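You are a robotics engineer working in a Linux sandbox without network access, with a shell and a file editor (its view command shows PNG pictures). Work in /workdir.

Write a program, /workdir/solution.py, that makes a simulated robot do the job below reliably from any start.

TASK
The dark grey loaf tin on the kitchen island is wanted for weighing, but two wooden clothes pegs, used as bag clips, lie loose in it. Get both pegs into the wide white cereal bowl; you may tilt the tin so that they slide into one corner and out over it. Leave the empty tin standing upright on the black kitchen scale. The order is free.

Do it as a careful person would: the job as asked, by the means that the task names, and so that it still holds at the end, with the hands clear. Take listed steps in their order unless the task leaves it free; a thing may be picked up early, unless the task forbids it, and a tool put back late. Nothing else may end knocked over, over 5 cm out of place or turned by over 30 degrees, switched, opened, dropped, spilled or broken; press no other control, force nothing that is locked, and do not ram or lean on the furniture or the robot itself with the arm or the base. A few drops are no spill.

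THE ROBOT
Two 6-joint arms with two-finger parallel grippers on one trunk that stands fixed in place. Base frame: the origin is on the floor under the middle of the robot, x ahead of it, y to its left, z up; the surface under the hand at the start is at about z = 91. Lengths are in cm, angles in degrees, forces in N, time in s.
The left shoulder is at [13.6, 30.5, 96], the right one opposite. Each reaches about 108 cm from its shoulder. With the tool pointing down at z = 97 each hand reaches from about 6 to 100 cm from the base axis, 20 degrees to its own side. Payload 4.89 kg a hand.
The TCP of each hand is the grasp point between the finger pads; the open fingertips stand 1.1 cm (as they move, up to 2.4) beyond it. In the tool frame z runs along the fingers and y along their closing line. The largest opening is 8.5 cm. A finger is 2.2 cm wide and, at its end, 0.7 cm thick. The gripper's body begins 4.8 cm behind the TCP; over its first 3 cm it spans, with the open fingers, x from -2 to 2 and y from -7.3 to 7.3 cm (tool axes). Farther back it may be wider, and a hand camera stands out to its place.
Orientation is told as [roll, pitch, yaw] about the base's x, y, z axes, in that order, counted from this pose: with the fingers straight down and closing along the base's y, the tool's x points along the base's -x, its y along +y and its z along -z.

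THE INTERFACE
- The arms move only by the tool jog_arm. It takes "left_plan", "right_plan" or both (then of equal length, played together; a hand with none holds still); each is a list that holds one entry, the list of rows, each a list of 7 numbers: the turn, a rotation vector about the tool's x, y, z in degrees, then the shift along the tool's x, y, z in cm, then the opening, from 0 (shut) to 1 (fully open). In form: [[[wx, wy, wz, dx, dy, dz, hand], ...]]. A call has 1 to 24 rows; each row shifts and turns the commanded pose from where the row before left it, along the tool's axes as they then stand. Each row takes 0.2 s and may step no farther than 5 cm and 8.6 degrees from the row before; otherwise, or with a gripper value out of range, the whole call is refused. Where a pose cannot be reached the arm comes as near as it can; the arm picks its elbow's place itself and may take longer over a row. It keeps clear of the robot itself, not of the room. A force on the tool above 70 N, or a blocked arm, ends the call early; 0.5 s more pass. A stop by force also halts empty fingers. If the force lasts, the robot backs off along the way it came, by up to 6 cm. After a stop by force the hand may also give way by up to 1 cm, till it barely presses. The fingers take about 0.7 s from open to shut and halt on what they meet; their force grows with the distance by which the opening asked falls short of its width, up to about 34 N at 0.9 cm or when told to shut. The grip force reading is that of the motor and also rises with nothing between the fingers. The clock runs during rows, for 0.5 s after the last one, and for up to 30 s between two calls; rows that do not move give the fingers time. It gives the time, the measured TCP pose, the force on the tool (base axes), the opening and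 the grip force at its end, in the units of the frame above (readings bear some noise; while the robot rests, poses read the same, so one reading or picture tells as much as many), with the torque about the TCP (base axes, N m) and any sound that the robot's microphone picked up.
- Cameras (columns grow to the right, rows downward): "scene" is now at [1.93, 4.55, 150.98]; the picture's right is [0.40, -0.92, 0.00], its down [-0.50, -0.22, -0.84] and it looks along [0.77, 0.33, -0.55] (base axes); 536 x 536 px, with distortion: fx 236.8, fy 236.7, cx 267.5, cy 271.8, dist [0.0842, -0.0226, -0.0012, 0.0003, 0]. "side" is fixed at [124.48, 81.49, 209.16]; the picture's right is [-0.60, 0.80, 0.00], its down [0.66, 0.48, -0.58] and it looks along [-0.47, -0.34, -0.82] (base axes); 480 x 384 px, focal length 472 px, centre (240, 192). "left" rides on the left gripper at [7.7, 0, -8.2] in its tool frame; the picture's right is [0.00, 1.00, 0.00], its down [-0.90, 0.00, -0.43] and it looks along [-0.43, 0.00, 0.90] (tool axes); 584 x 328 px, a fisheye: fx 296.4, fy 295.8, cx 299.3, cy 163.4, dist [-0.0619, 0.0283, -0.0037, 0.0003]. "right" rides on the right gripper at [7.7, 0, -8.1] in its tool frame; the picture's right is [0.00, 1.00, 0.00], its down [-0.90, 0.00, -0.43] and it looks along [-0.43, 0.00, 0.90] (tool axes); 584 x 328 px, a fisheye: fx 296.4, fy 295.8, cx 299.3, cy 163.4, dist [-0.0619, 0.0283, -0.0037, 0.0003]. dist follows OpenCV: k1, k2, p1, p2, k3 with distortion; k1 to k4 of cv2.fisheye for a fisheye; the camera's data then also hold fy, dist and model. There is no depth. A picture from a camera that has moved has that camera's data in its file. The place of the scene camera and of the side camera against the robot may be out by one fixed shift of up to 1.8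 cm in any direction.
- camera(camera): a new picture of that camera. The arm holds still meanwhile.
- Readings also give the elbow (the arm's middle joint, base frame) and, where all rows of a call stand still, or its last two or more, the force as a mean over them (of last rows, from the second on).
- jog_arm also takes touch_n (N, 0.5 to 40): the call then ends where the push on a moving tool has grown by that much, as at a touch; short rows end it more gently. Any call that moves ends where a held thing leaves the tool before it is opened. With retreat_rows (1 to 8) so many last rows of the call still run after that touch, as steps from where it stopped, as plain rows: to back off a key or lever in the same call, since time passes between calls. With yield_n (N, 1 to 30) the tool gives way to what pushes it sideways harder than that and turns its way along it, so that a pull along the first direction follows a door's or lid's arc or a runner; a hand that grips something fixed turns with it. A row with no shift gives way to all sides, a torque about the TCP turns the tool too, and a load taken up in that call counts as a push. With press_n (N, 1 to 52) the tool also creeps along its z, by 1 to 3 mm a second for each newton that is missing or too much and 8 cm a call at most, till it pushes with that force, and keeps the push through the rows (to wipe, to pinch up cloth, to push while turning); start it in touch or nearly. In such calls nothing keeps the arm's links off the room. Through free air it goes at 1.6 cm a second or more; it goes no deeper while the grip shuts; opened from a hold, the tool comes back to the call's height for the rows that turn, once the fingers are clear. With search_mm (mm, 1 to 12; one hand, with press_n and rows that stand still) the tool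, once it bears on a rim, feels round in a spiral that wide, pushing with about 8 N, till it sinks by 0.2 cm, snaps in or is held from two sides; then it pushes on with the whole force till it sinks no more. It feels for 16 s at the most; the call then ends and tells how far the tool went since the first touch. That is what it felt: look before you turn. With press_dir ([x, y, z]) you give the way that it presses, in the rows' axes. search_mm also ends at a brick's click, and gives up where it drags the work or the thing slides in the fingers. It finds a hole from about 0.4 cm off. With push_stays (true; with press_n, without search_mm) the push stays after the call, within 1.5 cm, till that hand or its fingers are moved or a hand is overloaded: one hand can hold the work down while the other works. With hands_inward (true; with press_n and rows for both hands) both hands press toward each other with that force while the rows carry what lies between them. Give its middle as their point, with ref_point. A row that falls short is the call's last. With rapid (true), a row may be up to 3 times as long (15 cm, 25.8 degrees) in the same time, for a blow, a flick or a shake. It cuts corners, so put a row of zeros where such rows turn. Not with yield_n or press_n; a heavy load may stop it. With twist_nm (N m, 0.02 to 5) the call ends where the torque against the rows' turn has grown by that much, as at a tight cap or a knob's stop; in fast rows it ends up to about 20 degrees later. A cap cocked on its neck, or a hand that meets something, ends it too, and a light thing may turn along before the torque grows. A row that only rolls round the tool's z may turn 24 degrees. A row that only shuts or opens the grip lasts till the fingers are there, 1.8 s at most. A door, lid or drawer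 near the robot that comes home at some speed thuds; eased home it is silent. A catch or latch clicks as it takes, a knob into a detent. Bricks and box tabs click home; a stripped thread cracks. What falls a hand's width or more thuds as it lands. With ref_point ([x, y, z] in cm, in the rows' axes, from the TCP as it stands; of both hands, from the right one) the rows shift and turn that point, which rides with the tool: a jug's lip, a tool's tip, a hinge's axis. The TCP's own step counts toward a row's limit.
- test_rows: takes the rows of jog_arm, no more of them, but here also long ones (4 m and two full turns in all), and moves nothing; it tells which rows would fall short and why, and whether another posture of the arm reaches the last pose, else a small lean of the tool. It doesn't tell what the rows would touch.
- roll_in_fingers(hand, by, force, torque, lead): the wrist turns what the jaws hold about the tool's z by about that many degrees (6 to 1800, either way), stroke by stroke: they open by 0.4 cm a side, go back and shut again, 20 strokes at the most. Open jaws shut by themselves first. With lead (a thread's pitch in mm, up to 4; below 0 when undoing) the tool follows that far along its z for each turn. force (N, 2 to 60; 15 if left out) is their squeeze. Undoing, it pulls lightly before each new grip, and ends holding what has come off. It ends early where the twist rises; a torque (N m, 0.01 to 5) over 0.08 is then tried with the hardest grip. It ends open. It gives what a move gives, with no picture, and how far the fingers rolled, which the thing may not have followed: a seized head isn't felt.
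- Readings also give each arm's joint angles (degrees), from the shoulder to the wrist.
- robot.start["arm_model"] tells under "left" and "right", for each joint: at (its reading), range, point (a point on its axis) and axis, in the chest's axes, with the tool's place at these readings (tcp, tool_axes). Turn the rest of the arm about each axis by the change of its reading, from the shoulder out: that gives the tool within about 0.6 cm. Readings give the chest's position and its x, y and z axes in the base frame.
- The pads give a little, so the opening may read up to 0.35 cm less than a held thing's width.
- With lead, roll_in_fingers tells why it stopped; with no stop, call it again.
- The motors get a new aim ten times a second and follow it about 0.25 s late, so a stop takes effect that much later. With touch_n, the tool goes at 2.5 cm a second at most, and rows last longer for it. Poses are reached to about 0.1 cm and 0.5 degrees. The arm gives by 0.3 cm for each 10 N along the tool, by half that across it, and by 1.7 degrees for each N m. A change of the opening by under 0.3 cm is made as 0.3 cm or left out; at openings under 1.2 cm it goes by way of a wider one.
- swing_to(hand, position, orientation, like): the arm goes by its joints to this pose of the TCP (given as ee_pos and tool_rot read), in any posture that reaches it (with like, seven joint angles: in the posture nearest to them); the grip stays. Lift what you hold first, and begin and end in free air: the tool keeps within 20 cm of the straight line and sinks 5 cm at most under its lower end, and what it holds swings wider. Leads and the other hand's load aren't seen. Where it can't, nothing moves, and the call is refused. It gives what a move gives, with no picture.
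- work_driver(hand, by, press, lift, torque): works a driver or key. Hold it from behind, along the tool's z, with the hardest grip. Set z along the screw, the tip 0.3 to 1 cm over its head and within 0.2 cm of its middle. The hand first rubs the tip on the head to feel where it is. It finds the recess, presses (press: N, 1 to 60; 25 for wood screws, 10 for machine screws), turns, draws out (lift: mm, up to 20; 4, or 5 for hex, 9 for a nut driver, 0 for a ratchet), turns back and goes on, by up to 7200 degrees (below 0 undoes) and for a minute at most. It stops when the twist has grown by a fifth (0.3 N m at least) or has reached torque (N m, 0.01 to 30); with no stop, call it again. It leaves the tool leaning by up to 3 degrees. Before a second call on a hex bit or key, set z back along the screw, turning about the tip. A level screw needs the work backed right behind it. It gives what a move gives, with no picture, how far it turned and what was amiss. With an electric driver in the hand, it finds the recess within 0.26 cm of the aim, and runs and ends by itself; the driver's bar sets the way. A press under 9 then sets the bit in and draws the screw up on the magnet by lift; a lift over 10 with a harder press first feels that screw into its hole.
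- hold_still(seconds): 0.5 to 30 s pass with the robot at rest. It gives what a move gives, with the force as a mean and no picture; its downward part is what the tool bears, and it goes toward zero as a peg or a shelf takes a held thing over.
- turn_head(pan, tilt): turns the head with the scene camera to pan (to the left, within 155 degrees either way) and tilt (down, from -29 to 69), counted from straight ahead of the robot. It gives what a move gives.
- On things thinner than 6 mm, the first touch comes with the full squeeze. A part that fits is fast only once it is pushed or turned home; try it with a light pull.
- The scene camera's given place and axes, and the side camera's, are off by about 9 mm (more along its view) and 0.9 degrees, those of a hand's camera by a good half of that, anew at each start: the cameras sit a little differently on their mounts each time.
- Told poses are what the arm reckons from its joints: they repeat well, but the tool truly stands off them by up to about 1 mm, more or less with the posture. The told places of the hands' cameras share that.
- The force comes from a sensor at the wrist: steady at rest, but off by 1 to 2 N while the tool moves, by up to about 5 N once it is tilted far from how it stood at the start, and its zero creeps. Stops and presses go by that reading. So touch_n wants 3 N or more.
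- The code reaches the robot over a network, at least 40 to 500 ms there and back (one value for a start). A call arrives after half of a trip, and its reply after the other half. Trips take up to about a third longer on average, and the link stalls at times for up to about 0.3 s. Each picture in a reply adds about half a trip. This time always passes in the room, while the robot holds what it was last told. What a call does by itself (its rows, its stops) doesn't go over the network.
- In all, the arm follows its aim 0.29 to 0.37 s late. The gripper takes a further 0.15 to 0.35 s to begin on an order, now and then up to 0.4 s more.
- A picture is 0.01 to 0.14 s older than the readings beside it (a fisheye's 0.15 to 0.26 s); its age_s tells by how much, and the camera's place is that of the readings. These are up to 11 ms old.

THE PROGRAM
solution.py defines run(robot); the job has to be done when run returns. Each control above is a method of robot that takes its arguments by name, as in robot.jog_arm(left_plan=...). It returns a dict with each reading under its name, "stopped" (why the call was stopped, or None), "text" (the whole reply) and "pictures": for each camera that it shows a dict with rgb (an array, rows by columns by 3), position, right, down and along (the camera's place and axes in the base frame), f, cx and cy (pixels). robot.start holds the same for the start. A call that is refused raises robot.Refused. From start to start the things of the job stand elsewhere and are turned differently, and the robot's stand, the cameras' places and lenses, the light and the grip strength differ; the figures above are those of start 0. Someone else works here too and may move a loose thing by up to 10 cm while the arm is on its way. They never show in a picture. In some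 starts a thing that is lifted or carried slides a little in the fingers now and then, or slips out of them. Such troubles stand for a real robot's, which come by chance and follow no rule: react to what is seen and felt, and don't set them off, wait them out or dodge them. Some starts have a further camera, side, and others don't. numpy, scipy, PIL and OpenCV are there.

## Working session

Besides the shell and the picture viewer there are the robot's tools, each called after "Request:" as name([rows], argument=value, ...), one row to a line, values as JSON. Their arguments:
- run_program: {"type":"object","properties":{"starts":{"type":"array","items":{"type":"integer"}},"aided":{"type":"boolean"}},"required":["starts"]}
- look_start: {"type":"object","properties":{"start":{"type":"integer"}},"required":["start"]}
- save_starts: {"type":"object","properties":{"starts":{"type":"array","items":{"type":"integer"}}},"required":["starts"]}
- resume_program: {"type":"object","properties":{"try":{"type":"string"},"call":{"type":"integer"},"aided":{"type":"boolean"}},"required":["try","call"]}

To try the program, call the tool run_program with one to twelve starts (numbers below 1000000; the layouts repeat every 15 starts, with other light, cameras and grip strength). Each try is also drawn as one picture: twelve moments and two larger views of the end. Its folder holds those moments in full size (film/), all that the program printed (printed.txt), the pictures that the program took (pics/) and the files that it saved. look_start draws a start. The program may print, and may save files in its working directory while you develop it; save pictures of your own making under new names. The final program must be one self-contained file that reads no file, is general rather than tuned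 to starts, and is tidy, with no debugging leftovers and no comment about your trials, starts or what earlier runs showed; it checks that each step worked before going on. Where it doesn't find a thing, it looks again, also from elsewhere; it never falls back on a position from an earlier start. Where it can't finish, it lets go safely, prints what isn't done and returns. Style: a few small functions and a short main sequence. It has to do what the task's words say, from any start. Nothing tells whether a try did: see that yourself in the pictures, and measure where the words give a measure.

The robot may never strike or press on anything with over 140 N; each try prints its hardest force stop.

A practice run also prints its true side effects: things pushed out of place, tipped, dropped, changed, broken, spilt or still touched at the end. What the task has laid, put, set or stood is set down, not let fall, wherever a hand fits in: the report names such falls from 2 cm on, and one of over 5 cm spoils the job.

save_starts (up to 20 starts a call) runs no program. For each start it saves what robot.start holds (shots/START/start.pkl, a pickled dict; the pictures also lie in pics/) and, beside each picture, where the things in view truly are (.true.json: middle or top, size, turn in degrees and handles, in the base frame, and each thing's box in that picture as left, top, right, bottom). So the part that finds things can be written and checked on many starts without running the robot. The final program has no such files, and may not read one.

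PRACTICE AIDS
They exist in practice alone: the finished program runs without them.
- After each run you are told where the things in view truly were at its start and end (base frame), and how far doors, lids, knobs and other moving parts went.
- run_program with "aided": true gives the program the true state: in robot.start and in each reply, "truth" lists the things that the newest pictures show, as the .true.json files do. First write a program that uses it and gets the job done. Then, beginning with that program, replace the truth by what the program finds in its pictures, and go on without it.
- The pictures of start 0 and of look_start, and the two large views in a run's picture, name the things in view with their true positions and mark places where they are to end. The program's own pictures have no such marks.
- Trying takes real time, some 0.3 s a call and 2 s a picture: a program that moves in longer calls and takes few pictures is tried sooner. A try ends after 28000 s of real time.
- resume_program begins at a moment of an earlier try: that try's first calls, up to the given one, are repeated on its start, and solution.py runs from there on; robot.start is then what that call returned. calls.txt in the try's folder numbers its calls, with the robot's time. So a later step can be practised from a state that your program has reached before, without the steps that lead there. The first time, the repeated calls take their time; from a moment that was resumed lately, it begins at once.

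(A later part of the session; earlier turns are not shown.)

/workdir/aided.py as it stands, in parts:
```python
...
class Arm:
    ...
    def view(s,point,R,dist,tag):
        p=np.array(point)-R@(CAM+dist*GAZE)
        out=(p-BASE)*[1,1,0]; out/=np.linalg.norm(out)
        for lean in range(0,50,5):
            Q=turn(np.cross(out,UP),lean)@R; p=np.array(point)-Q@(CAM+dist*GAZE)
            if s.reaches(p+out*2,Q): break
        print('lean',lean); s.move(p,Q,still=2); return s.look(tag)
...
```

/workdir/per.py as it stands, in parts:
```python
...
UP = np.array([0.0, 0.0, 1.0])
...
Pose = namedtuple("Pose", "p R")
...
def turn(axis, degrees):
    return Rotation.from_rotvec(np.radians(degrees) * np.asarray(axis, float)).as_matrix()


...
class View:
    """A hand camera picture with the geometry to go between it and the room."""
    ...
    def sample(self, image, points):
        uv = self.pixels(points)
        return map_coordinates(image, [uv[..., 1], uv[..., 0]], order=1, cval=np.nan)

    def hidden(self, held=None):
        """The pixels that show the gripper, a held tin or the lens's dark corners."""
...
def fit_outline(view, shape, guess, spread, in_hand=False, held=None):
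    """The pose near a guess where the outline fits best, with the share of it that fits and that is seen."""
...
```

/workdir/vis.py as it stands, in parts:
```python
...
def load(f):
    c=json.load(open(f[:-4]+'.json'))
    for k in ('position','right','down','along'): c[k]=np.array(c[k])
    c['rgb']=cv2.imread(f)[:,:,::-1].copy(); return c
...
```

```bash
cd /workdir; cat >> per.py <<'E'


def level_grid(middle, half, cell, z):
    x, y = np.meshgrid(*(np.arange(c - half, c + half, cell) for c in middle[:2]))
    return np.dstack([x, y, np.full_like(x, z)])


def find_pegs(view, middle, half, z):
    """Wood-coloured strips at height z near a place, as (pose, length, width, area)."""
    red, green, blue = np.moveaxis(view.rgb, 2, 0)
    wood = (red > 0.15) & (blue < 0.72 * red) & (blue > 0.2 * red) & (green > 0.55 * red) & (green < 0.9 * red)
    grid = level_grid(middle, half, 0.1, z)
    plan = (view.sample((wood & ~view.hidden()).astype(np.float32), grid) > 0.5).astype(np.uint8)
    plan = cv2.morphologyEx(plan, cv2.MORPH_CLOSE, cv2.getStructuringElement(cv2.MORPH_ELLIPSE, (7, 7)))
    pegs = []
    for contour in cv2.findContours(plan, cv2.RETR_EXTERNAL, cv2.CHAIN_APPROX_SIMPLE)[0]:
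        (col, row), (a, b), angle = cv2.minAreaRect(contour)
        area = cv2.contourArea(contour) / 100
        if area > 2:
            pose = Pose(grid[0, 0] + [col / 10, row / 10, 0], turn(UP, angle + 90 * (b > a)))
            pegs.append((pose, max(a, b) / 10, min(a, b) / 10, area))
    return pegs


def display_contrast(view, scale):
    along, across = np.meshgrid(np.linspace(7.3, 8.5, 5), np.linspace(-3, 1.5, 15))
    patch = np.dstack([along, across, np.full_like(along, 3)])
    front, back = (np.nanmedian(view.sample(view.rgb[..., 1], scale.p + patch * [s, s, 1] @ scale.R.T)) for s in (1, -1))
    return np.log(front / back)
E
cat > t5.py <<'E'
import pickle,glob,time,per,collections
from per import *
np.set_printoptions(suppress=True,precision=2,linewidth=200)
M=pickle.load(open('mounts.pkl','rb')); res=collections.defaultdict(list); ST=[[75,35,91],[65,10,91],[100,40,91],[75,5,91]]
for d in sorted(M):
    V=pickle.load(open(d+'/views.pkl','rb')); line=''
    W=[View(v['pic'],Pose(*v['pose']),v['opening'],M[d]) for v in V]; T={}
    for v in V[:17][::-1]: T.update(v['truth'])
    t0=time.time()
    for n,S,h in (('loaf tin',TIN,3.5),('cereal bowl',BOWL,3.1),('kitchen scale',SCALE,1.5)):
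        p=np.array(T[n][0]['centre'])-h*UP; line+=' |'
        for w,st in zip(W,ST):
            P,q,seen=fit_outline(w,S,Pose(np.array(st,float),np.eye(3)),[32,32,0,0,0,0 if S.white else 90])
            line+=' %s%.2f'%('+' if np.linalg.norm(P.p-p)<1.5 else 'x',q*seen)
    print(d[-7:],line,round(time.time()-t0,1))
    for i,(v,w) in enumerate(zip(V,W)):
        T=v['truth']
        if v['tag']=='scale':
            t=T['kitchen scale'][0]; res['disp'].append([display_contrast(w,Pose(np.array(t['centre'])-1.5*UP,turn(UP,t['yaw']-90)))])
        if v['tag'] in('tin','overpeg','placed','survey'):
            c=T['cereal bowl'][0]['centre'] if v['tag']=='placed' else ST[i] if i<4 else T['loaf tin'][0]['centre']
            for P,l,wd,ar in find_pegs(w,np.array(c),40 if i<4 else 8 if v['tag']=='placed' else 13,92.3):
                t=min(T.get('clothes peg',[{'centre':[0,0,0],'yaw':0}]),key=lambda t:np.linalg.norm(t['centre']-P.p)); R=turn(UP,t['yaw']); e=R.T@(P.p-t['centre'])
                a=(np.degrees(np.arctan2(P.R[1,0],P.R[0,0]))-t['yaw']+90)%180-90
                if np.linalg.norm(e)>3:
                    if 5<l<9.5 and wd<3: print('   false',v['tag'],P.p,round(l,1),round(wd,1),round(ar,1))
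                else: res[v['tag']+str(int(wd>2.3))].append([e[0],e[1],a,l,wd,ar])
for k,r in res.items():
    r=np.array(r); print(k,len(r),'min',r.min(0),'med',np.median(r,0),'max',r.max(0))
E
python3 t5.py
```

```text
start12  | +0.49 +0.58 +0.36 x0.25 | x0.53 +0.85 x0.43 +0.91 | x0.51 x0.43 +0.71 x0.26 5.0
   false survey [36.9 22.2 92.3] 6.6 1.3 5.7
   false survey [ 51.47 -27.92  92.3 ] 7.6 1.6 7.5
_start7  | +0.68 +0.74 +0.73 x0.31 | x0.52 +0.53 x0.37 +0.72 | +0.78 x0.50 +0.87 x0.39 4.5
   false survey [37.37 22.36 92.3 ] 7.2 1.0 4.1
_start1  | +0.67 +0.74 +0.68 x0.35 | x0.54 +0.60 x0.36 +0.87 | +0.81 x0.51 +0.90 x0.40 4.4
start10  | +0.79 +0.65 +0.68 x0.29 | x0.49 +0.95 x0.43 +0.98 | +0.72 x0.49 +0.83 x0.31 4.7
   false survey [111.95  -5.09  92.3 ] 6.0 2.6 2.1
start11  | +0.79 +0.71 +0.76 x0.27 | x0.52 +0.73 x0.43 +0.94 | +0.59 x0.45 +0.73 x0.28 4.5
start13  | +0.80 +0.69 +0.73 x0.30 | x0.46 +0.94 x0.41 +0.99 | +0.68 x0.49 +0.79 x0.36 4.6
   false survey [40.93 -3.24 92.3 ] 6.3 2.6 9.1
start14  | +0.67 +0.74 +0.73 x0.34 | x0.45 +0.68 x0.38 +0.91 | +0.84 x0.50 +0.90 x0.37 6.0
   false survey [37.45 23.34 92.3 ] 9.1 2.0 12.3
_start2  | +0.83 +0.74 +0.79 x0.29 | +0.88 x0.53 x0.45 +0.93 | +0.59 x0.46 +0.77 x0.28 6.6
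_start3  | +0.58 +0.78 +0.50 x0.31 | x0.50 +0.90 x0.38 +0.94 | +0.80 x0.49 +0.90 x0.26 6.0
_start4  | +0.59 +0.58 x0.33 x0.29 | +0.58 +0.71 x0.41 +0.96 | x0.53 x0.34 +0.58 x0.35 5.9
_start5  | +0.58 +0.75 +0.66 x0.31 | x0.46 +0.80 x0.37 +0.91 | +0.77 x0.49 +0.87 x0.33 5.8
_start6  | +0.55 +0.75 +0.70 x0.30 | x0.55 +0.79 x0.36 +0.92 | +0.76 x0.50 +0.85 x0.37 5.6
_start8  | +0.69 +0.60 x0.26 x0.29 | x0.46 x0.47 x0.40 +0.95 | +0.54 x0.45 +0.74 x0.34 5.6
   false survey [110.7   55.73  92.3 ] 6.0 2.4 8.0
_start9  | +0.66 +0.56 x0.38 x0.28 | +0.44 +0.90 x0.37 +0.96 | x0.56 x0.41 +0.63 x0.37 5.8
survey0 84 min [-1.48 -0.39 -3.01  3.25  1.41  3.67] med [ 0.16 -0.04  0.    7.14  1.82 10.77] max [ 1.91  0.44  1.47  7.42  2.19 13.12]
tin0 42 min [-0.   -0.16 -1.08  6.86  1.48  8.47] med [ 0.17 -0.    0.    7.    1.56  9.15] max [0.28 0.14 1.01 7.14 1.63 9.79]
overpeg0 42 min [-0.07 -0.14 -0.69  7.    1.34  7.96] med [ 0.11 -0.    0.    7.14  1.41  8.68] max [ 0.21  0.14  0.    7.28  1.77 11.6 ]
placed0 32 min [-0.14 -0.18 -1.56  6.72  1.2   6.38] med [ 0.07 -0.    0.    7.04  1.34  7.37] max [0.25 0.12 1.04 7.36 1.58 9.17]
placed1 5 min [-0.22 -0.84 -3.    7.07  3.46 14.44] med [ 0.    0.95  2.    7.23  3.54 16.3 ] max [ 0.07  0.99  4.    7.35  3.54 18.61]
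disp 14 min [0.56] med [0.73] max [0.89]
```

```bash
cd /workdir && ls && cat aided.py
```

```text
aided.py
base.py
k2.py
kin.py
mounts.pkl
ov.py
per.py
pics
runs
sheet.py
shots
slide.py
solution.py
start0
t1.py
t2.py
t3.py
t4.py
t5.py
v
vis.py
import numpy as np, pickle, functools
LOG=open('log.txt','w'); say=print; print=functools.partial(print,file=LOG,flush=True)
from scipy.spatial.transform import Rotation as Rot
DOWN=np.diag([-1.,1,-1]); UP=np.array([0,0,1.]); CAM=np.array([7.7,0,-8.2]); GAZE=np.array([-0.25,0,0.968])
BASE=np.array([6.,42,0])
def turn(ax,deg): return Rot.from_rotvec(np.radians(deg)*np.asarray(ax,float)).as_matrix()
class Arm:
    def __init__(s,robot): s.r=robot; s.last=robot.start; s.grip=1.; s.views=[]
    def pose(s): return np.array(s.last['left_ee_pos']),Rot.from_euler('xyz',s.last['left_tool_rot'],degrees=True).as_matrix()@DOWN
    def show(s,tag):
        L=s.last
        if L['stopped'] and 'changed by as much' not in L['stopped'] or 'sound' in L['text'] or 'short' in L['text']: print('!!',tag,[l for l in L['text'].split('\n') if not l.startswith(('left_','right_','chest','head','left j'))])
        print(tag,L['t'],L['left_ee_pos'],L['left_tool_rot'],'F',L['left_ft_force'],'M',L['left_moment'],'op',L['left_opening'],L['left_gripper_force'],'el',L['left_joint angles'][3],bool(L['stopped']))
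    def rows(s,p,R,step):
        p0,Ra=s.pose(); a,b=(Rot.from_matrix(m@DOWN).as_rotvec() for m in (Ra,R))
        n=int(np.ceil(max(0.1,np.linalg.norm(p-p0)/step,np.degrees(np.linalg.norm(b-a))/8)))
        Rs=Rot.from_rotvec(np.linspace(a,b,n+1)).as_matrix()@DOWN
        return [[*Rot.from_matrix(A.T@B).as_rotvec(degrees=True).tolist(),*(A.T@(p-p0)/n).tolist(),s.grip] for A,B in zip(Rs,Rs[1:])]
    def move(s,p,R,grip=None,step=4.,still=0,**kw):
        p=np.array(p,float)
        if grip is not None: s.grip=grip
        rows=s.rows(p,R,step)+[[0]*6+[s.grip]]*still
        for i in range(0,len(rows),24):
            s.last=s.r.jog_arm(left_plan=[rows[i:i+24]],**kw)
            if s.last['stopped']: break
        s.show('move %s'%p.round(1))
    def reaches(s,p,R):
        return 'every row is in reach' in s.r.test_rows(left_plan=[s.rows(p,R,15)[:24]])['text']
    def hand(s,g,n=3):
        s.grip=g; s.last=s.r.jog_arm(left_plan=[[[0]*6+[g]]*n]); s.show('hand %.2f'%g)
    def look(s,tag):
        r=s.r.camera(camera='left'); T={}
        for t in r['truth']: T.setdefault(t['name'],[]).append(t)
        s.views.append(dict(tag=tag,pic=r['pictures']['left'],pose=s.pose(),opening=s.last['left_opening'],truth=T))
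        print('  LOOK',tag,[(t['name'][-4:],t['centre'],t['yaw'],t['tilt']) for n in ('loaf tin','clothes peg','cereal bowl','kitchen scale') for t in T.get(n,[])])
        return T
    def leaned(s,p,R):
        out=(p-BASE)*[1,1,0]; out/=np.linalg.norm(out)
        for lean in range(0,50,5):
            Q=turn(np.cross(out,UP),lean)@R
            if s.reaches(p+out*2,Q): break
        return Q
    def view(s,point,R,dist,tag):
        p=np.array(point)-R@(CAM+dist*GAZE)
        out=(p-BASE)*[1,1,0]; out/=np.linalg.norm(out)
        for lean in range(0,50,5):
            Q=turn(np.cross(out,UP),lean)@R; p=np.array(point)-Q@(CAM+dist*GAZE)
            if s.reaches(p+out*2,Q): break
        print('lean',lean); s.move(p,Q,still=2); return s.look(tag)
def down(yaw): return turn(UP,yaw)@DOWN
def wall_rot(n,t,th,al):
    a=np.radians(al); dn=-UP*np.cos(a)-n*np.sin(a); th=np.radians(th)
    z=dn*np.cos(th)+t*np.sin(th); x=t*np.cos(th)-dn*np.sin(th)
    return np.c_[x,np.cross(z,x),z]
def job(a):
    robot=a.r
    dy=-35-robot.start['right_ee_pos'][1]
    a.last=robot.jog_arm(right_plan=[[[0,0,0,0,dy/10,-0.5,1]]*10]); a.grip=0
    K={}
    def upd(T): K.update(T); return T
    upd(a.view([75,35,91],down(-90),45,'survey'))
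    upd(a.view([65,10,91],down(0),45,'survey'))
    upd(a.view([100,40,91],down(-90),45,'survey'))
    upd(a.view([75,5,91],down(-90),45,'survey'))
    C=lambda n:np.array(K[n][0]['centre'])
    upd(a.view(C('cereal bowl')+UP*3,down(-45),28,'bowl'))
    for k in range(5):
        upd(a.view(C('loaf tin')+UP*3.5,down(-45),26,'tin'))
        pegs=[t for t in K['clothes peg'] if np.linalg.norm((t['centre']-C('cereal bowl'))[:2])>6]
        if not pegs: break
        p=np.array(pegs[0]['centre']); R=down((pegs[0]['yaw']+135)%180-135); R=a.leaned(np.r_[p[:2],103],R)
        a.move([*p[:2],103],R,grip=0.4,still=2); upd(a.look('overpeg'))
        t=min(K['clothes peg'],key=lambda t:np.linalg.norm(t['centre']-p))
        if np.linalg.norm(t['centre']-p)>1: print('MOVED peg'); continue
        a.move([*p[:2],95.5],R); a.move([*p[:2],92],R,step=0.3,touch_n=4)
        a.move(a.pose()[0]+UP*.35,R); a.hand(0)
        a.move([*p[:2],102.5],R,still=2); upd(a.look('lifted'))
        u=R[:,1]*[1,1,0]
        for j in range(3):
            b=C('cereal bowl')+u*(1.2 if len(pegs)==1 else -1.2); R=a.leaned(np.r_[b[:2],102.5],R)
            a.move([*b[:2],102.5],R,still=2); old=C('cereal bowl'); upd(a.look('overbowl'))
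            if np.linalg.norm(old-C('cereal bowl'))<1: break
            print('MOVED bowl')
        if a.last['left_opening']>0.5:
            a.move([*b[:2],96.5],R); a.move([*b[:2],92],R,step=0.3,touch_n=4); a.hand(0.24)
        a.move([*b[:2],104],R,still=2); upd(a.look('placed'))
    upd(a.view(C('kitchen scale')+UP*1.5,down(-135),32,'scale'))
    for k in range(3):
        upd(a.view(C('loaf tin')+UP*3.5,down(-45),26,'tin'))
        for j in range(3):
            c=C('loaf tin'); y=K['loaf tin'][0]['yaw']%180; u=turn(UP,y)[:,0]; v=np.cross(UP,u)
            R=wall_rot(v,u,38,17); g=c+5.8*v-1*u+UP*2.05
            a.move(g+UP*10-u*3,R,grip=0.45,still=2); upd(a.look('pregrasp10'))
            a.move(g+UP*4.5,R,still=2); upd(a.look('pregrasp'))
            if np.linalg.norm(c-C('loaf tin'))<0.5: break
            print('MOVED tin')
        a.move(g,R,step=.6,touch_n=6); a.hand(0); upd(a.look('gripped'))
        a.move(g+UP*5,R,step=1.5,still=3); upd(a.look('held'))
        d=(np.array(K['kitchen scale pan'][0]['top'])-c)*[1,1,0]
        a.move(g+UP*5+d/2,R,step=2.5,still=3); upd(a.look('midway'))
        if a.last['left_opening']>0.3:
            a.move(g+UP*5+d,R,step=2.5,still=3); upd(a.look('overscale'))
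        ok=a.last['left_opening']>0.3
        if ok:
            a.move(g+UP*2+d,R,step=0.2,touch_n=4); upd(a.look('down'))
        a.hand(0.45); a.move(a.pose()[0]+UP*8-u*4,R)
        upd(a.view(C('loaf tin')+UP*3.5,down(-135),32,'end'))
        if ok: break
def run(robot):
    a=Arm(robot)
    try: job(a)
    finally: pickle.dump(a.views,open('views.pkl','wb'))
```

```bash
cd /workdir && cat per.py
```

```text
import itertools
from collections import namedtuple

import cv2
import numpy as np
from scipy.ndimage import map_coordinates
from scipy.optimize import least_squares
from scipy.spatial.transform import Rotation

UP = np.array([0.0, 0.0, 1.0])
COUNTER = 91.0

Pose = namedtuple("Pose", "p R")
Shape = namedtuple("Shape", "rim foot normal white")


def turn(axis, degrees):
    return Rotation.from_rotvec(np.radians(degrees) * np.asarray(axis, float)).as_matrix()


def make_shape(length, width, height, corner, taper, flange=0, white=False):
    """The outline of an upright thing with rounded corners, about the middle of its foot."""
    core = np.array([length / 2 - corner, width / 2 - corner, 0])
    angle = np.linspace(0, 2 * np.pi, 3600, endpoint=False)
    ray = np.c_[np.cos(angle), np.sin(angle), 0 * angle]
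    ring = np.sign(ray + 1e-9) * core + corner * ray
    run = np.r_[0, np.cumsum(np.linalg.norm(np.diff(ring, axis=0, append=ring[:1]), axis=1))]
    at = np.linspace(0, run[-1], 96, endpoint=False)
    ring = np.stack([np.interp(at, run[:-1], c, period=run[-1]) for c in ring.T], axis=1)
    normal = (ring - np.clip(ring, -core, core)) / corner
    rim, foot = ring + height * UP, ring - taper * normal
    if flange:
        inner = rim - flange * normal
        rim, foot, normal = np.r_[rim, inner], np.r_[foot, inner], np.r_[normal, normal]
    return Shape(rim, foot, normal, white)


TIN = make_shape(24.8, 12.8, 7, 1.5, 1.8, flange=0.7)
SCALE = make_shape(19.9, 15.8, 3, 2.0, 0.8)
BOWL = make_shape(14.9, 14.9, 6.1, 7.45, 5, white=True)


class View:
    """A hand camera picture with the geometry to go between it and the room."""

    def __init__(self, picture, tool, opening, mount):
        self.cam, self.tool, self.opening = picture, tool, opening
        self.rgb = cv2.GaussianBlur(picture["rgb"].astype(np.float32), (0, 0), 0.8) + 8
        top, least = self.rgb.max(2), self.rgb.min(2)
        self.set_mount(mount)
        greyish = (least > 0.7 * top) & ~self.hidden()
        bright = greyish & (top >= np.percentile(top[greyish], 70))
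        self.rgb /= np.median(self.rgb[bright], axis=0)

    def set_mount(self, mount):
        told = np.column_stack([self.cam[k] for k in ("right", "down", "along")])
        self.eye = self.cam["position"] + told @ mount[:3]
        self.axes = told @ turn(mount[3:], 1)
        return self

    def bend(self, angle):
        return angle * np.polyval([*self.cam["dist"][::-1], 1], angle ** 2)

    def pixels(self, points):
        x, y, z = np.moveaxis((points - self.eye) @ self.axes, -1, 0)
        r = np.hypot(x, y) + 1e-9
        k = self.bend(np.minimum(np.arctan2(r, z), 1.5)) / r
        return np.stack([self.cam["cx"] + self.cam["f"] * k * x, self.cam["cy"] + self.cam["fy"] * k * y], -1)

    def on_level(self, pixels, z):
        xy = (pixels - [self.cam["cx"], self.cam["cy"]]) / [self.cam["f"], self.cam["fy"]]
        r = np.linalg.norm(xy, axis=1) + 1e-9
        angles = np.linspace(0, 1.5, 300)
        angle = np.interp(r, self.bend(angles), angles)
        rays = np.c_[xy * (np.sin(angle) / r)[:, None], np.cos(angle)] @ self.axes.T
        return self.eye + rays * ((z - self.eye[2]) / np.minimum(rays[:, 2], -1e-3))[:, None]

    def sample(self, image, points):
        uv = self.pixels(points)
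        return map_coordinates(image, [uv[..., 1], uv[..., 0]], order=1, cval=np.nan)

    def hidden(self, held=None):
        """The pixels that show the gripper, a held tin or the lens's dark corners."""
        rows, cols = np.indices(self.rgb.shape[:2])
        mask = (np.hypot(cols - self.cam["cx"], rows - self.cam["cy"]) > self.cam["f"] * 0.98).astype(np.uint8)
        half = self.opening / 2
        parts = [((-1.1, 1.1), (half - 0.1, half + 1.5), (-5, 2.4)),
                 ((-1.6, 1.6), (half - 0.1, half + 2.8), (-6, -1.4)),
                 ((-1.8, 1.8), (0, 7.3), (-7, -4.0))]
        solids = [self.tool.p + np.array(list(itertools.product(*part))) * [1, side, 1] @ self.tool.R.T
                  for part in parts for side in (-1, 1)]
        if held is not None:
            solids.append(held.p + np.r_[TIN.rim + 0.5 * TIN.normal, TIN.foot] @ held.R.T)
        for solid in solids:
            cv2.fillConvexPoly(mask, cv2.convexHull(self.pixels(solid).astype(np.int32)), 1)
        return cv2.dilate(mask, np.ones((7, 7))) > 0


def speckle_map(view, grid):
    """The fine pattern of the bare counter on a level grid; NaN where something else is seen."""
    soft = cv2.GaussianBlur(view.rgb, (0, 0), 3)
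    bare = (soft.min(2) > 0.55) & (soft.min(2) > 0.8 * soft.max(2)) & ~view.hidden()
    plan = view.sample(np.where(bare, np.log(view.rgb.mean(2)), np.nan), grid)
    known = np.isfinite(plan) & (np.linalg.norm(grid - view.eye, axis=2) < 1.6 * (view.eye[2] - COUNTER))
    plan, weight = np.where(known, plan, 0).astype(np.float32), known.astype(np.float32)
    fine, coarse = (cv2.GaussianBlur(plan, (0, 0), s) / (cv2.GaussianBlur(weight, (0, 0), s) + 1e-6) for s in (1, 8))
    return np.where(known, np.clip(fine - coarse, -0.15, 0.15), np.nan)


def calibrate(views):
    """The camera's offset on its mount that brings the counter's speckle to agree between views."""
    half, slack = 18, 22
    x, y = np.meshgrid(np.arange(25, 130, 0.15), np.arange(-30, 75, 0.15))
    grid = np.dstack([x, y, np.full_like(x, COUNTER)])
    pairs = []
    for (a, map_a), (b, map_b) in itertools.combinations([(v, speckle_map(v, grid)) for v in views], 2):
        both, map_b, found = np.isfinite(map_a + map_b), np.nan_to_num(map_b), []
        for i, j in itertools.product(range(half + slack, len(grid) - half - slack, half), repeat=2):
            piece, area = (np.s_[i - r:i + r + 1, j - r:j + r + 1] for r in (half, half + slack))
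            if both[piece].mean() > 0.9:
                fit = cv2.matchTemplate(map_b[area], np.nan_to_num(map_a[piece]), cv2.TM_CCOEFF_NORMED)
                _, match, _, (dj, di) = cv2.minMaxLoc(fit)
                if match > 0.55:
                    found.append([a.pixels(grid[i, j]), b.pixels(grid[i + di - slack, j + dj - slack])])
        if found:
            pairs.append((a, b, np.array(found)))

    def misfit(mount):
        gaps = [(a.set_mount(mount).on_level(uv[:, 0], COUNTER)
                 - b.set_mount(mount).on_level(uv[:, 1], COUNTER)).ravel() for a, b, uv in pairs]
        return np.concatenate(gaps + [0.1 * mount])

    rough = least_squares(misfit, np.zeros(6), loss="soft_l1", f_scale=0.2).x
    mount = least_squares(misfit, rough, loss="cauchy", f_scale=0.1).x
    global DBG; r=misfit(mount)[:-6].reshape(-1,3); DBG=(len(r),float(np.mean(np.linalg.norm(r,axis=1)<0.25).round(2)))
    for view in views:
        view.set_mount(mount)
    return mount


def shading(view, shape):
    """A picture in which the thing is darker than what lies round it."""
    if not shape.white:
        return np.log(view.rgb.max(2)) / 0.3
    size = int(2.2 * view.cam["f"] / (view.eye[2] - COUNTER)) | 1
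    least = view.rgb.min(2)
    smooth = cv2.morphologyEx(least, cv2.MORPH_OPEN, cv2.getStructuringElement(cv2.MORPH_ELLIPSE, (size, size)))
    cream = np.clip(cv2.GaussianBlur(np.log(view.rgb[..., 1] / view.rgb[..., 2]), (0, 0), 1.5), -0.03, 0.08)
    return -(np.log(least * smooth) + 3 * cream) / 0.25


def edge_evidence(view, shape, shade, places, turns, gap, every=1):
    """For each trial pose and outline point: 1 for a clear edge, 0 for none, NaN where unseen."""
    rim, foot, outward = (part[::every] @ turns.transpose(0, 2, 1) for part in shape[:3])
    wall = rim - foot
    edge = rim + places[:, None]
    if not shape.white:
        wall_shows = np.sum((edge - view.eye) * np.cross(np.cross(outward, wall), wall), axis=-1) > 0
        edge = edge - wall * wall_shows[..., None]
    step = np.tanh(view.sample(shade, edge + gap * outward) - view.sample(shade, edge - gap * outward))
    return np.maximum(step, FLIP * step if len(shape.rim)>100 and gap<0.5 else -0.3)

FLIP=-0.5
def fit_outline(view, shape, guess, spread, in_hand=False, held=None):
    """The pose near a guess where the outline fits best, with the share of it that fits and that is seen."""
    shade = shading(view, shape)
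    shade[view.hidden(held)] = np.nan
    pivot = guess.R.T @ (view.tool.p - guess.p) if in_hand else np.zeros(3)

    def judge(trials, gap, every=1):
        turns = guess.R @ Rotation.from_rotvec(trials[:, 3:], degrees=True).as_matrix()
        places = guess.p + (trials[:, :3] + pivot) @ guess.R.T - turns @ pivot
        evidence = edge_evidence(view, shape, shade, places, turns, gap, every)
        return np.nan_to_num(evidence, nan=0.55 * in_hand).mean(1), evidence, places, turns

    rng = np.random.default_rng(0)
    spread, gap = np.array(spread, float), 0.6 if shape.white else 1.0
    jitter = np.minimum(spread / 2, gap * np.array([1, 1, 0.5, 3, 3, 6]))
    count = int(np.clip(np.prod(np.maximum(1, 2 * spread / (jitter + 1e-9))), 3000, 40000))
    trials = rng.uniform(-1, 1, (count, 6)) * spread
    trials = trials[np.argsort(-judge(trials, gap, len(shape.rim) // 40 | 1)[0])]
    best = trials[np.sort(np.unique(trials[:, :3] // (2.5 * jitter[:3] + 1e-9), axis=0, return_index=True)[1])]
    for shrink in 0.78 ** np.arange(12):
        best = best[:max(2, int(30 * shrink)), None]
        steps = rng.normal(size=(len(best), 400 // len(best), 6)) * jitter * shrink
        trials = np.clip(np.concatenate([best, best + steps], axis=1), -spread, spread)
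        scores = judge(trials.reshape(-1, 6), max(0.2, gap * shrink))[0].reshape(len(best), -1)
        best = trials[np.arange(len(best)), scores.argmax(1)][np.argsort(-scores.max(1))]
    _, (evidence,), (place,), (rotation,) = judge(best[:1], 0.25)
    seen = np.isfinite(evidence)
    return Pose(place, rotation), np.nansum(evidence) / max(1, seen.sum()), seen.mean()


def level_grid(middle, half, cell, z):
    x, y = np.meshgrid(*(np.arange(c - half, c + half, cell) for c in middle[:2]))
    return np.dstack([x, y, np.full_like(x, z)])


def find_pegs(view, middle, half, z):
    """Wood-coloured strips at height z near a place, as (pose, length, width, area)."""
    red, green, blue = np.moveaxis(view.rgb, 2, 0)
    wood = (red > 0.15) & (blue < 0.72 * red) & (blue > 0.2 * red) & (green > 0.55 * red) & (green < 0.9 * red)
    grid = level_grid(middle, half, 0.1, z)
    plan = (view.sample((wood & ~view.hidden()).astype(np.float32), grid) > 0.5).astype(np.uint8)
    plan = cv2.morphologyEx(plan, cv2.MORPH_CLOSE, cv2.getStructuringElement(cv2.MORPH_ELLIPSE, (7, 7)))
    pegs = []
    for contour in cv2.findContours(plan, cv2.RETR_EXTERNAL, cv2.CHAIN_APPROX_SIMPLE)[0]:
        (col, row), (a, b), angle = cv2.minAreaRect(contour)
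        area = cv2.contourArea(contour) / 100
        if area > 2:
            pose = Pose(grid[0, 0] + [col / 10, row / 10, 0], turn(UP, angle + 90 * (b > a)))
            pegs.append((pose, max(a, b) / 10, min(a, b) / 10, area))
    return pegs


def display_contrast(view, scale):
    along, across = np.meshgrid(np.linspace(7.3, 8.5, 5), np.linspace(-3, 1.5, 15))
    patch = np.dstack([along, across, np.full_like(along, 3)])
    front, back = (np.nanmedian(view.sample(view.rgb[..., 1], scale.p + patch * [s, s, 1] @ scale.R.T)) for s in (1, -1))
    return np.log(front / back)
```

```bash
cd /workdir && cat t3.py t4.py t5.py sheet.py; ls runs; ls runs/007_start9 runs/007_start9/film
```

```text
import pickle,per,collections
from per import *
from sheet import sheet
M=pickle.load(open('mounts.pkl','rb')); ims=[]
for d in sorted(M):
    V=pickle.load(open(d+'/views.pkl','rb'))
    for v in V:
        if v['tag'] not in('overbowl','placed'): continue
        w=View(v['pic'],Pose(*v['pose']),v['opening'],M[d]); S=BOWL
        t=v['truth']['cereal bowl'][0]; R=np.eye(3); p=np.array(t['centre'])-3.1*UP
        P,q,seen=fit_outline(w,S,Pose(p+[2,2,0],R),[11,11,0,0,0,0]); P2,q2,s2=fit_outline(w,S,Pose(p,R),[.2,.2,0,0,0,0])
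        if np.linalg.norm(P.p-p)>0.6:
            print(d,v['tag'],q,seen,q2,s2)
            size = int(2.2 * w.cam["f"] / (w.eye[2] - COUNTER)) | 1; disc = cv2.getStructuringElement(cv2.MORPH_ELLIPSE, (size, size))
            sh=cv2.morphologyEx(w.rgb.min(2), cv2.MORPH_OPEN, disc)
            im=v['pic']['rgb'][:,:,::-1].copy(); im2=np.dstack([np.clip(sh*200,0,255).astype(np.uint8)]*3)
            for x in w.pixels(P.p+S.rim): cv2.circle(im,tuple(np.round(x).astype(int).tolist()),1,(0,0,255),-1)
            ims+=[im,im2]
sheet(ims[:8],'v/a.png',4,.6)
import pickle,glob,time,per,collections
from per import *
np.set_printoptions(suppress=True,precision=2,linewidth=200)
M=pickle.load(open('mounts.pkl','rb')); res=collections.defaultdict(list)
for d in sorted(M):
    V=pickle.load(open(d+'/views.pkl','rb')); line=[]
    for v in V:
        w=View(v['pic'],Pose(*v['pose']),v['opening'],M[d]); T=v['truth']; tool=w.tool
        if v['tag']=='gripped':
            t=T['loaf tin'][0]; R=turn(UP,t['yaw']); rel=Pose(tool.R.T@(np.array(t['centre'])-3.5*UP-tool.p),tool.R.T@R)
        if v['tag'] in('held','midway','overscale'):
            t=T['loaf tin'][0]; g=Pose(tool.p+tool.R@rel.p,tool.R@rel.R)
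            P,q,seen=fit_outline(w,TIN,g,[2.5,0.5,1.5,10,10,3],True)
            e=P.p+3.5*P.R[:,2]-t['centre']; tilt=np.degrees(np.arccos(P.R[2,2])); low=(P.p+TIN.foot[:96]@P.R.T)[:,2].min()
            res[v['tag']].append([*(R.T@e),tilt-t['tilt'],q,seen])
            if t['tilt']>3: line.append('%s %.1f/%d q%.2f'%(e,tilt,t['tilt'],q))
            if v['tag']=='overscale':
                t=T['kitchen scale'][0]; Rs=turn(UP,t['yaw']+90); p=np.array(t['centre'])-1.5*UP
                S,q,seen=fit_outline(w,SCALE,Pose(p+[1,-1,0],Rs),[4,4,0,0,0,10],held=P)
                res['scale under'].append([*(Rs.T@(S.p-p)),Rotation.from_matrix(S.R@Rs.T).as_rotvec(degrees=True)[2],q,seen])
    if line: print(d[-7:],line)
for k,r in res.items():
    r=np.array(r); print(k,len(r),'mean',r.mean(0),'maxerr',np.abs(r[:,:4]).max(0),'min q,seen',r[:,4:].min(0))
import pickle,glob,time,per,collections
from per import *
np.set_printoptions(suppress=True,precision=2,linewidth=200)
M=pickle.load(open('mounts.pkl','rb')); res=collections.defaultdict(list); ST=[[75,35,91],[65,10,91],[100,40,91],[75,5,91]]
for d in sorted(M):
    V=pickle.load(open(d+'/views.pkl','rb')); line=''
    W=[View(v['pic'],Pose(*v['pose']),v['opening'],M[d]) for v in V]; T={}
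    for v in V[:17][::-1]: T.update(v['truth'])
    t0=time.time()
    for n,S,h in (('loaf tin',TIN,3.5),('cereal bowl',BOWL,3.1),('kitchen scale',SCALE,1.5)):
        p=np.array(T[n][0]['centre'])-h*UP; line+=' |'
        for w,st in zip(W,ST):
            P,q,seen=fit_outline(w,S,Pose(np.array(st,float),np.eye(3)),[32,32,0,0,0,0 if S.white else 90])
            line+=' %s%.2f'%('+' if np.linalg.norm(P.p-p)<1.5 else 'x',q*seen)
    print(d[-7:],line,round(time.time()-t0,1))
    for i,(v,w) in enumerate(zip(V,W)):
        T=v['truth']
        if v['tag']=='scale':
            t=T['kitchen scale'][0]; res['disp'].append([display_contrast(w,Pose(np.array(t['centre'])-1.5*UP,turn(UP,t['yaw']-90)))])
        if v['tag'] in('tin','overpeg','placed','survey'):
            c=T['cereal bowl'][0]['centre'] if v['tag']=='placed' else ST[i] if i<4 else T['loaf tin'][0]['centre']
            for P,l,wd,ar in find_pegs(w,np.array(c),40 if i<4 else 8 if v['tag']=='placed' else 13,92.3):
                t=min(T.get('clothes peg',[{'centre':[0,0,0],'yaw':0}]),key=lambda t:np.linalg.norm(t['centre']-P.p)); R=turn(UP,t['yaw']); e=R.T@(P.p-t['centre'])
                a=(np.degrees(np.arctan2(P.R[1,0],P.R[0,0]))-t['yaw']+90)%180-90
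                if np.linalg.norm(e)>3:
                    if 5<l<9.5 and wd<3: print('   false',v['tag'],P.p,round(l,1),round(wd,1),round(ar,1))
                else: res[v['tag']+str(int(wd>2.3))].append([e[0],e[1],a,l,wd,ar])
for k,r in res.items():
    r=np.array(r); print(k,len(r),'min',r.min(0),'med',np.median(r,0),'max',r.max(0))
import pickle,sys,cv2,numpy as np
def sheet(ims,out,cols=3,scale=1.):
    ims=list(ims)
    while len(ims)%cols: ims.append(ims[0]*0)
    im=np.vstack([np.hstack(ims[i:i+cols]) for i in range(0,len(ims),cols)])
    cv2.imwrite(out,cv2.resize(im,None,fx=scale,fy=scale,interpolation=cv2.INTER_AREA))
if __name__=='__main__':
    V=pickle.load(open(sys.argv[1]+'/views.pkl','rb')); idx=eval(sys.argv[2]) if len(sys.argv)>2 else range(len(V))
    ims=[]
    for i in idx:
        im=V[i]['pic']['rgb'][:,:,::-1].copy(); cv2.putText(im,f"{i} {V[i]['tag']}",(5,22),0,0.8,(0,255,0),2); ims.append(im)
    sheet(ims,'v/a.png',3,0.8)
002_start0
003_start0
004_start2
005_start17
006_start12
006_start7
007_start1
007_start10
007_start11
007_start13
007_start14
007_start2
007_start3
007_start4
007_start5
007_start6
007_start8
007_start9
runs/007_start9:
calls.txt
film
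film.png
log.txt
pics
printed.txt
solution.py
views.pkl

runs/007_start9/film:
00_0s.png
01_15s.png
02_21s.png
03_33s.png
04_46s.png
05_51s.png
06_63s.png
07_69s.png
08_82s.png
09_95s.png
10_101s.png
11_109s.png
```

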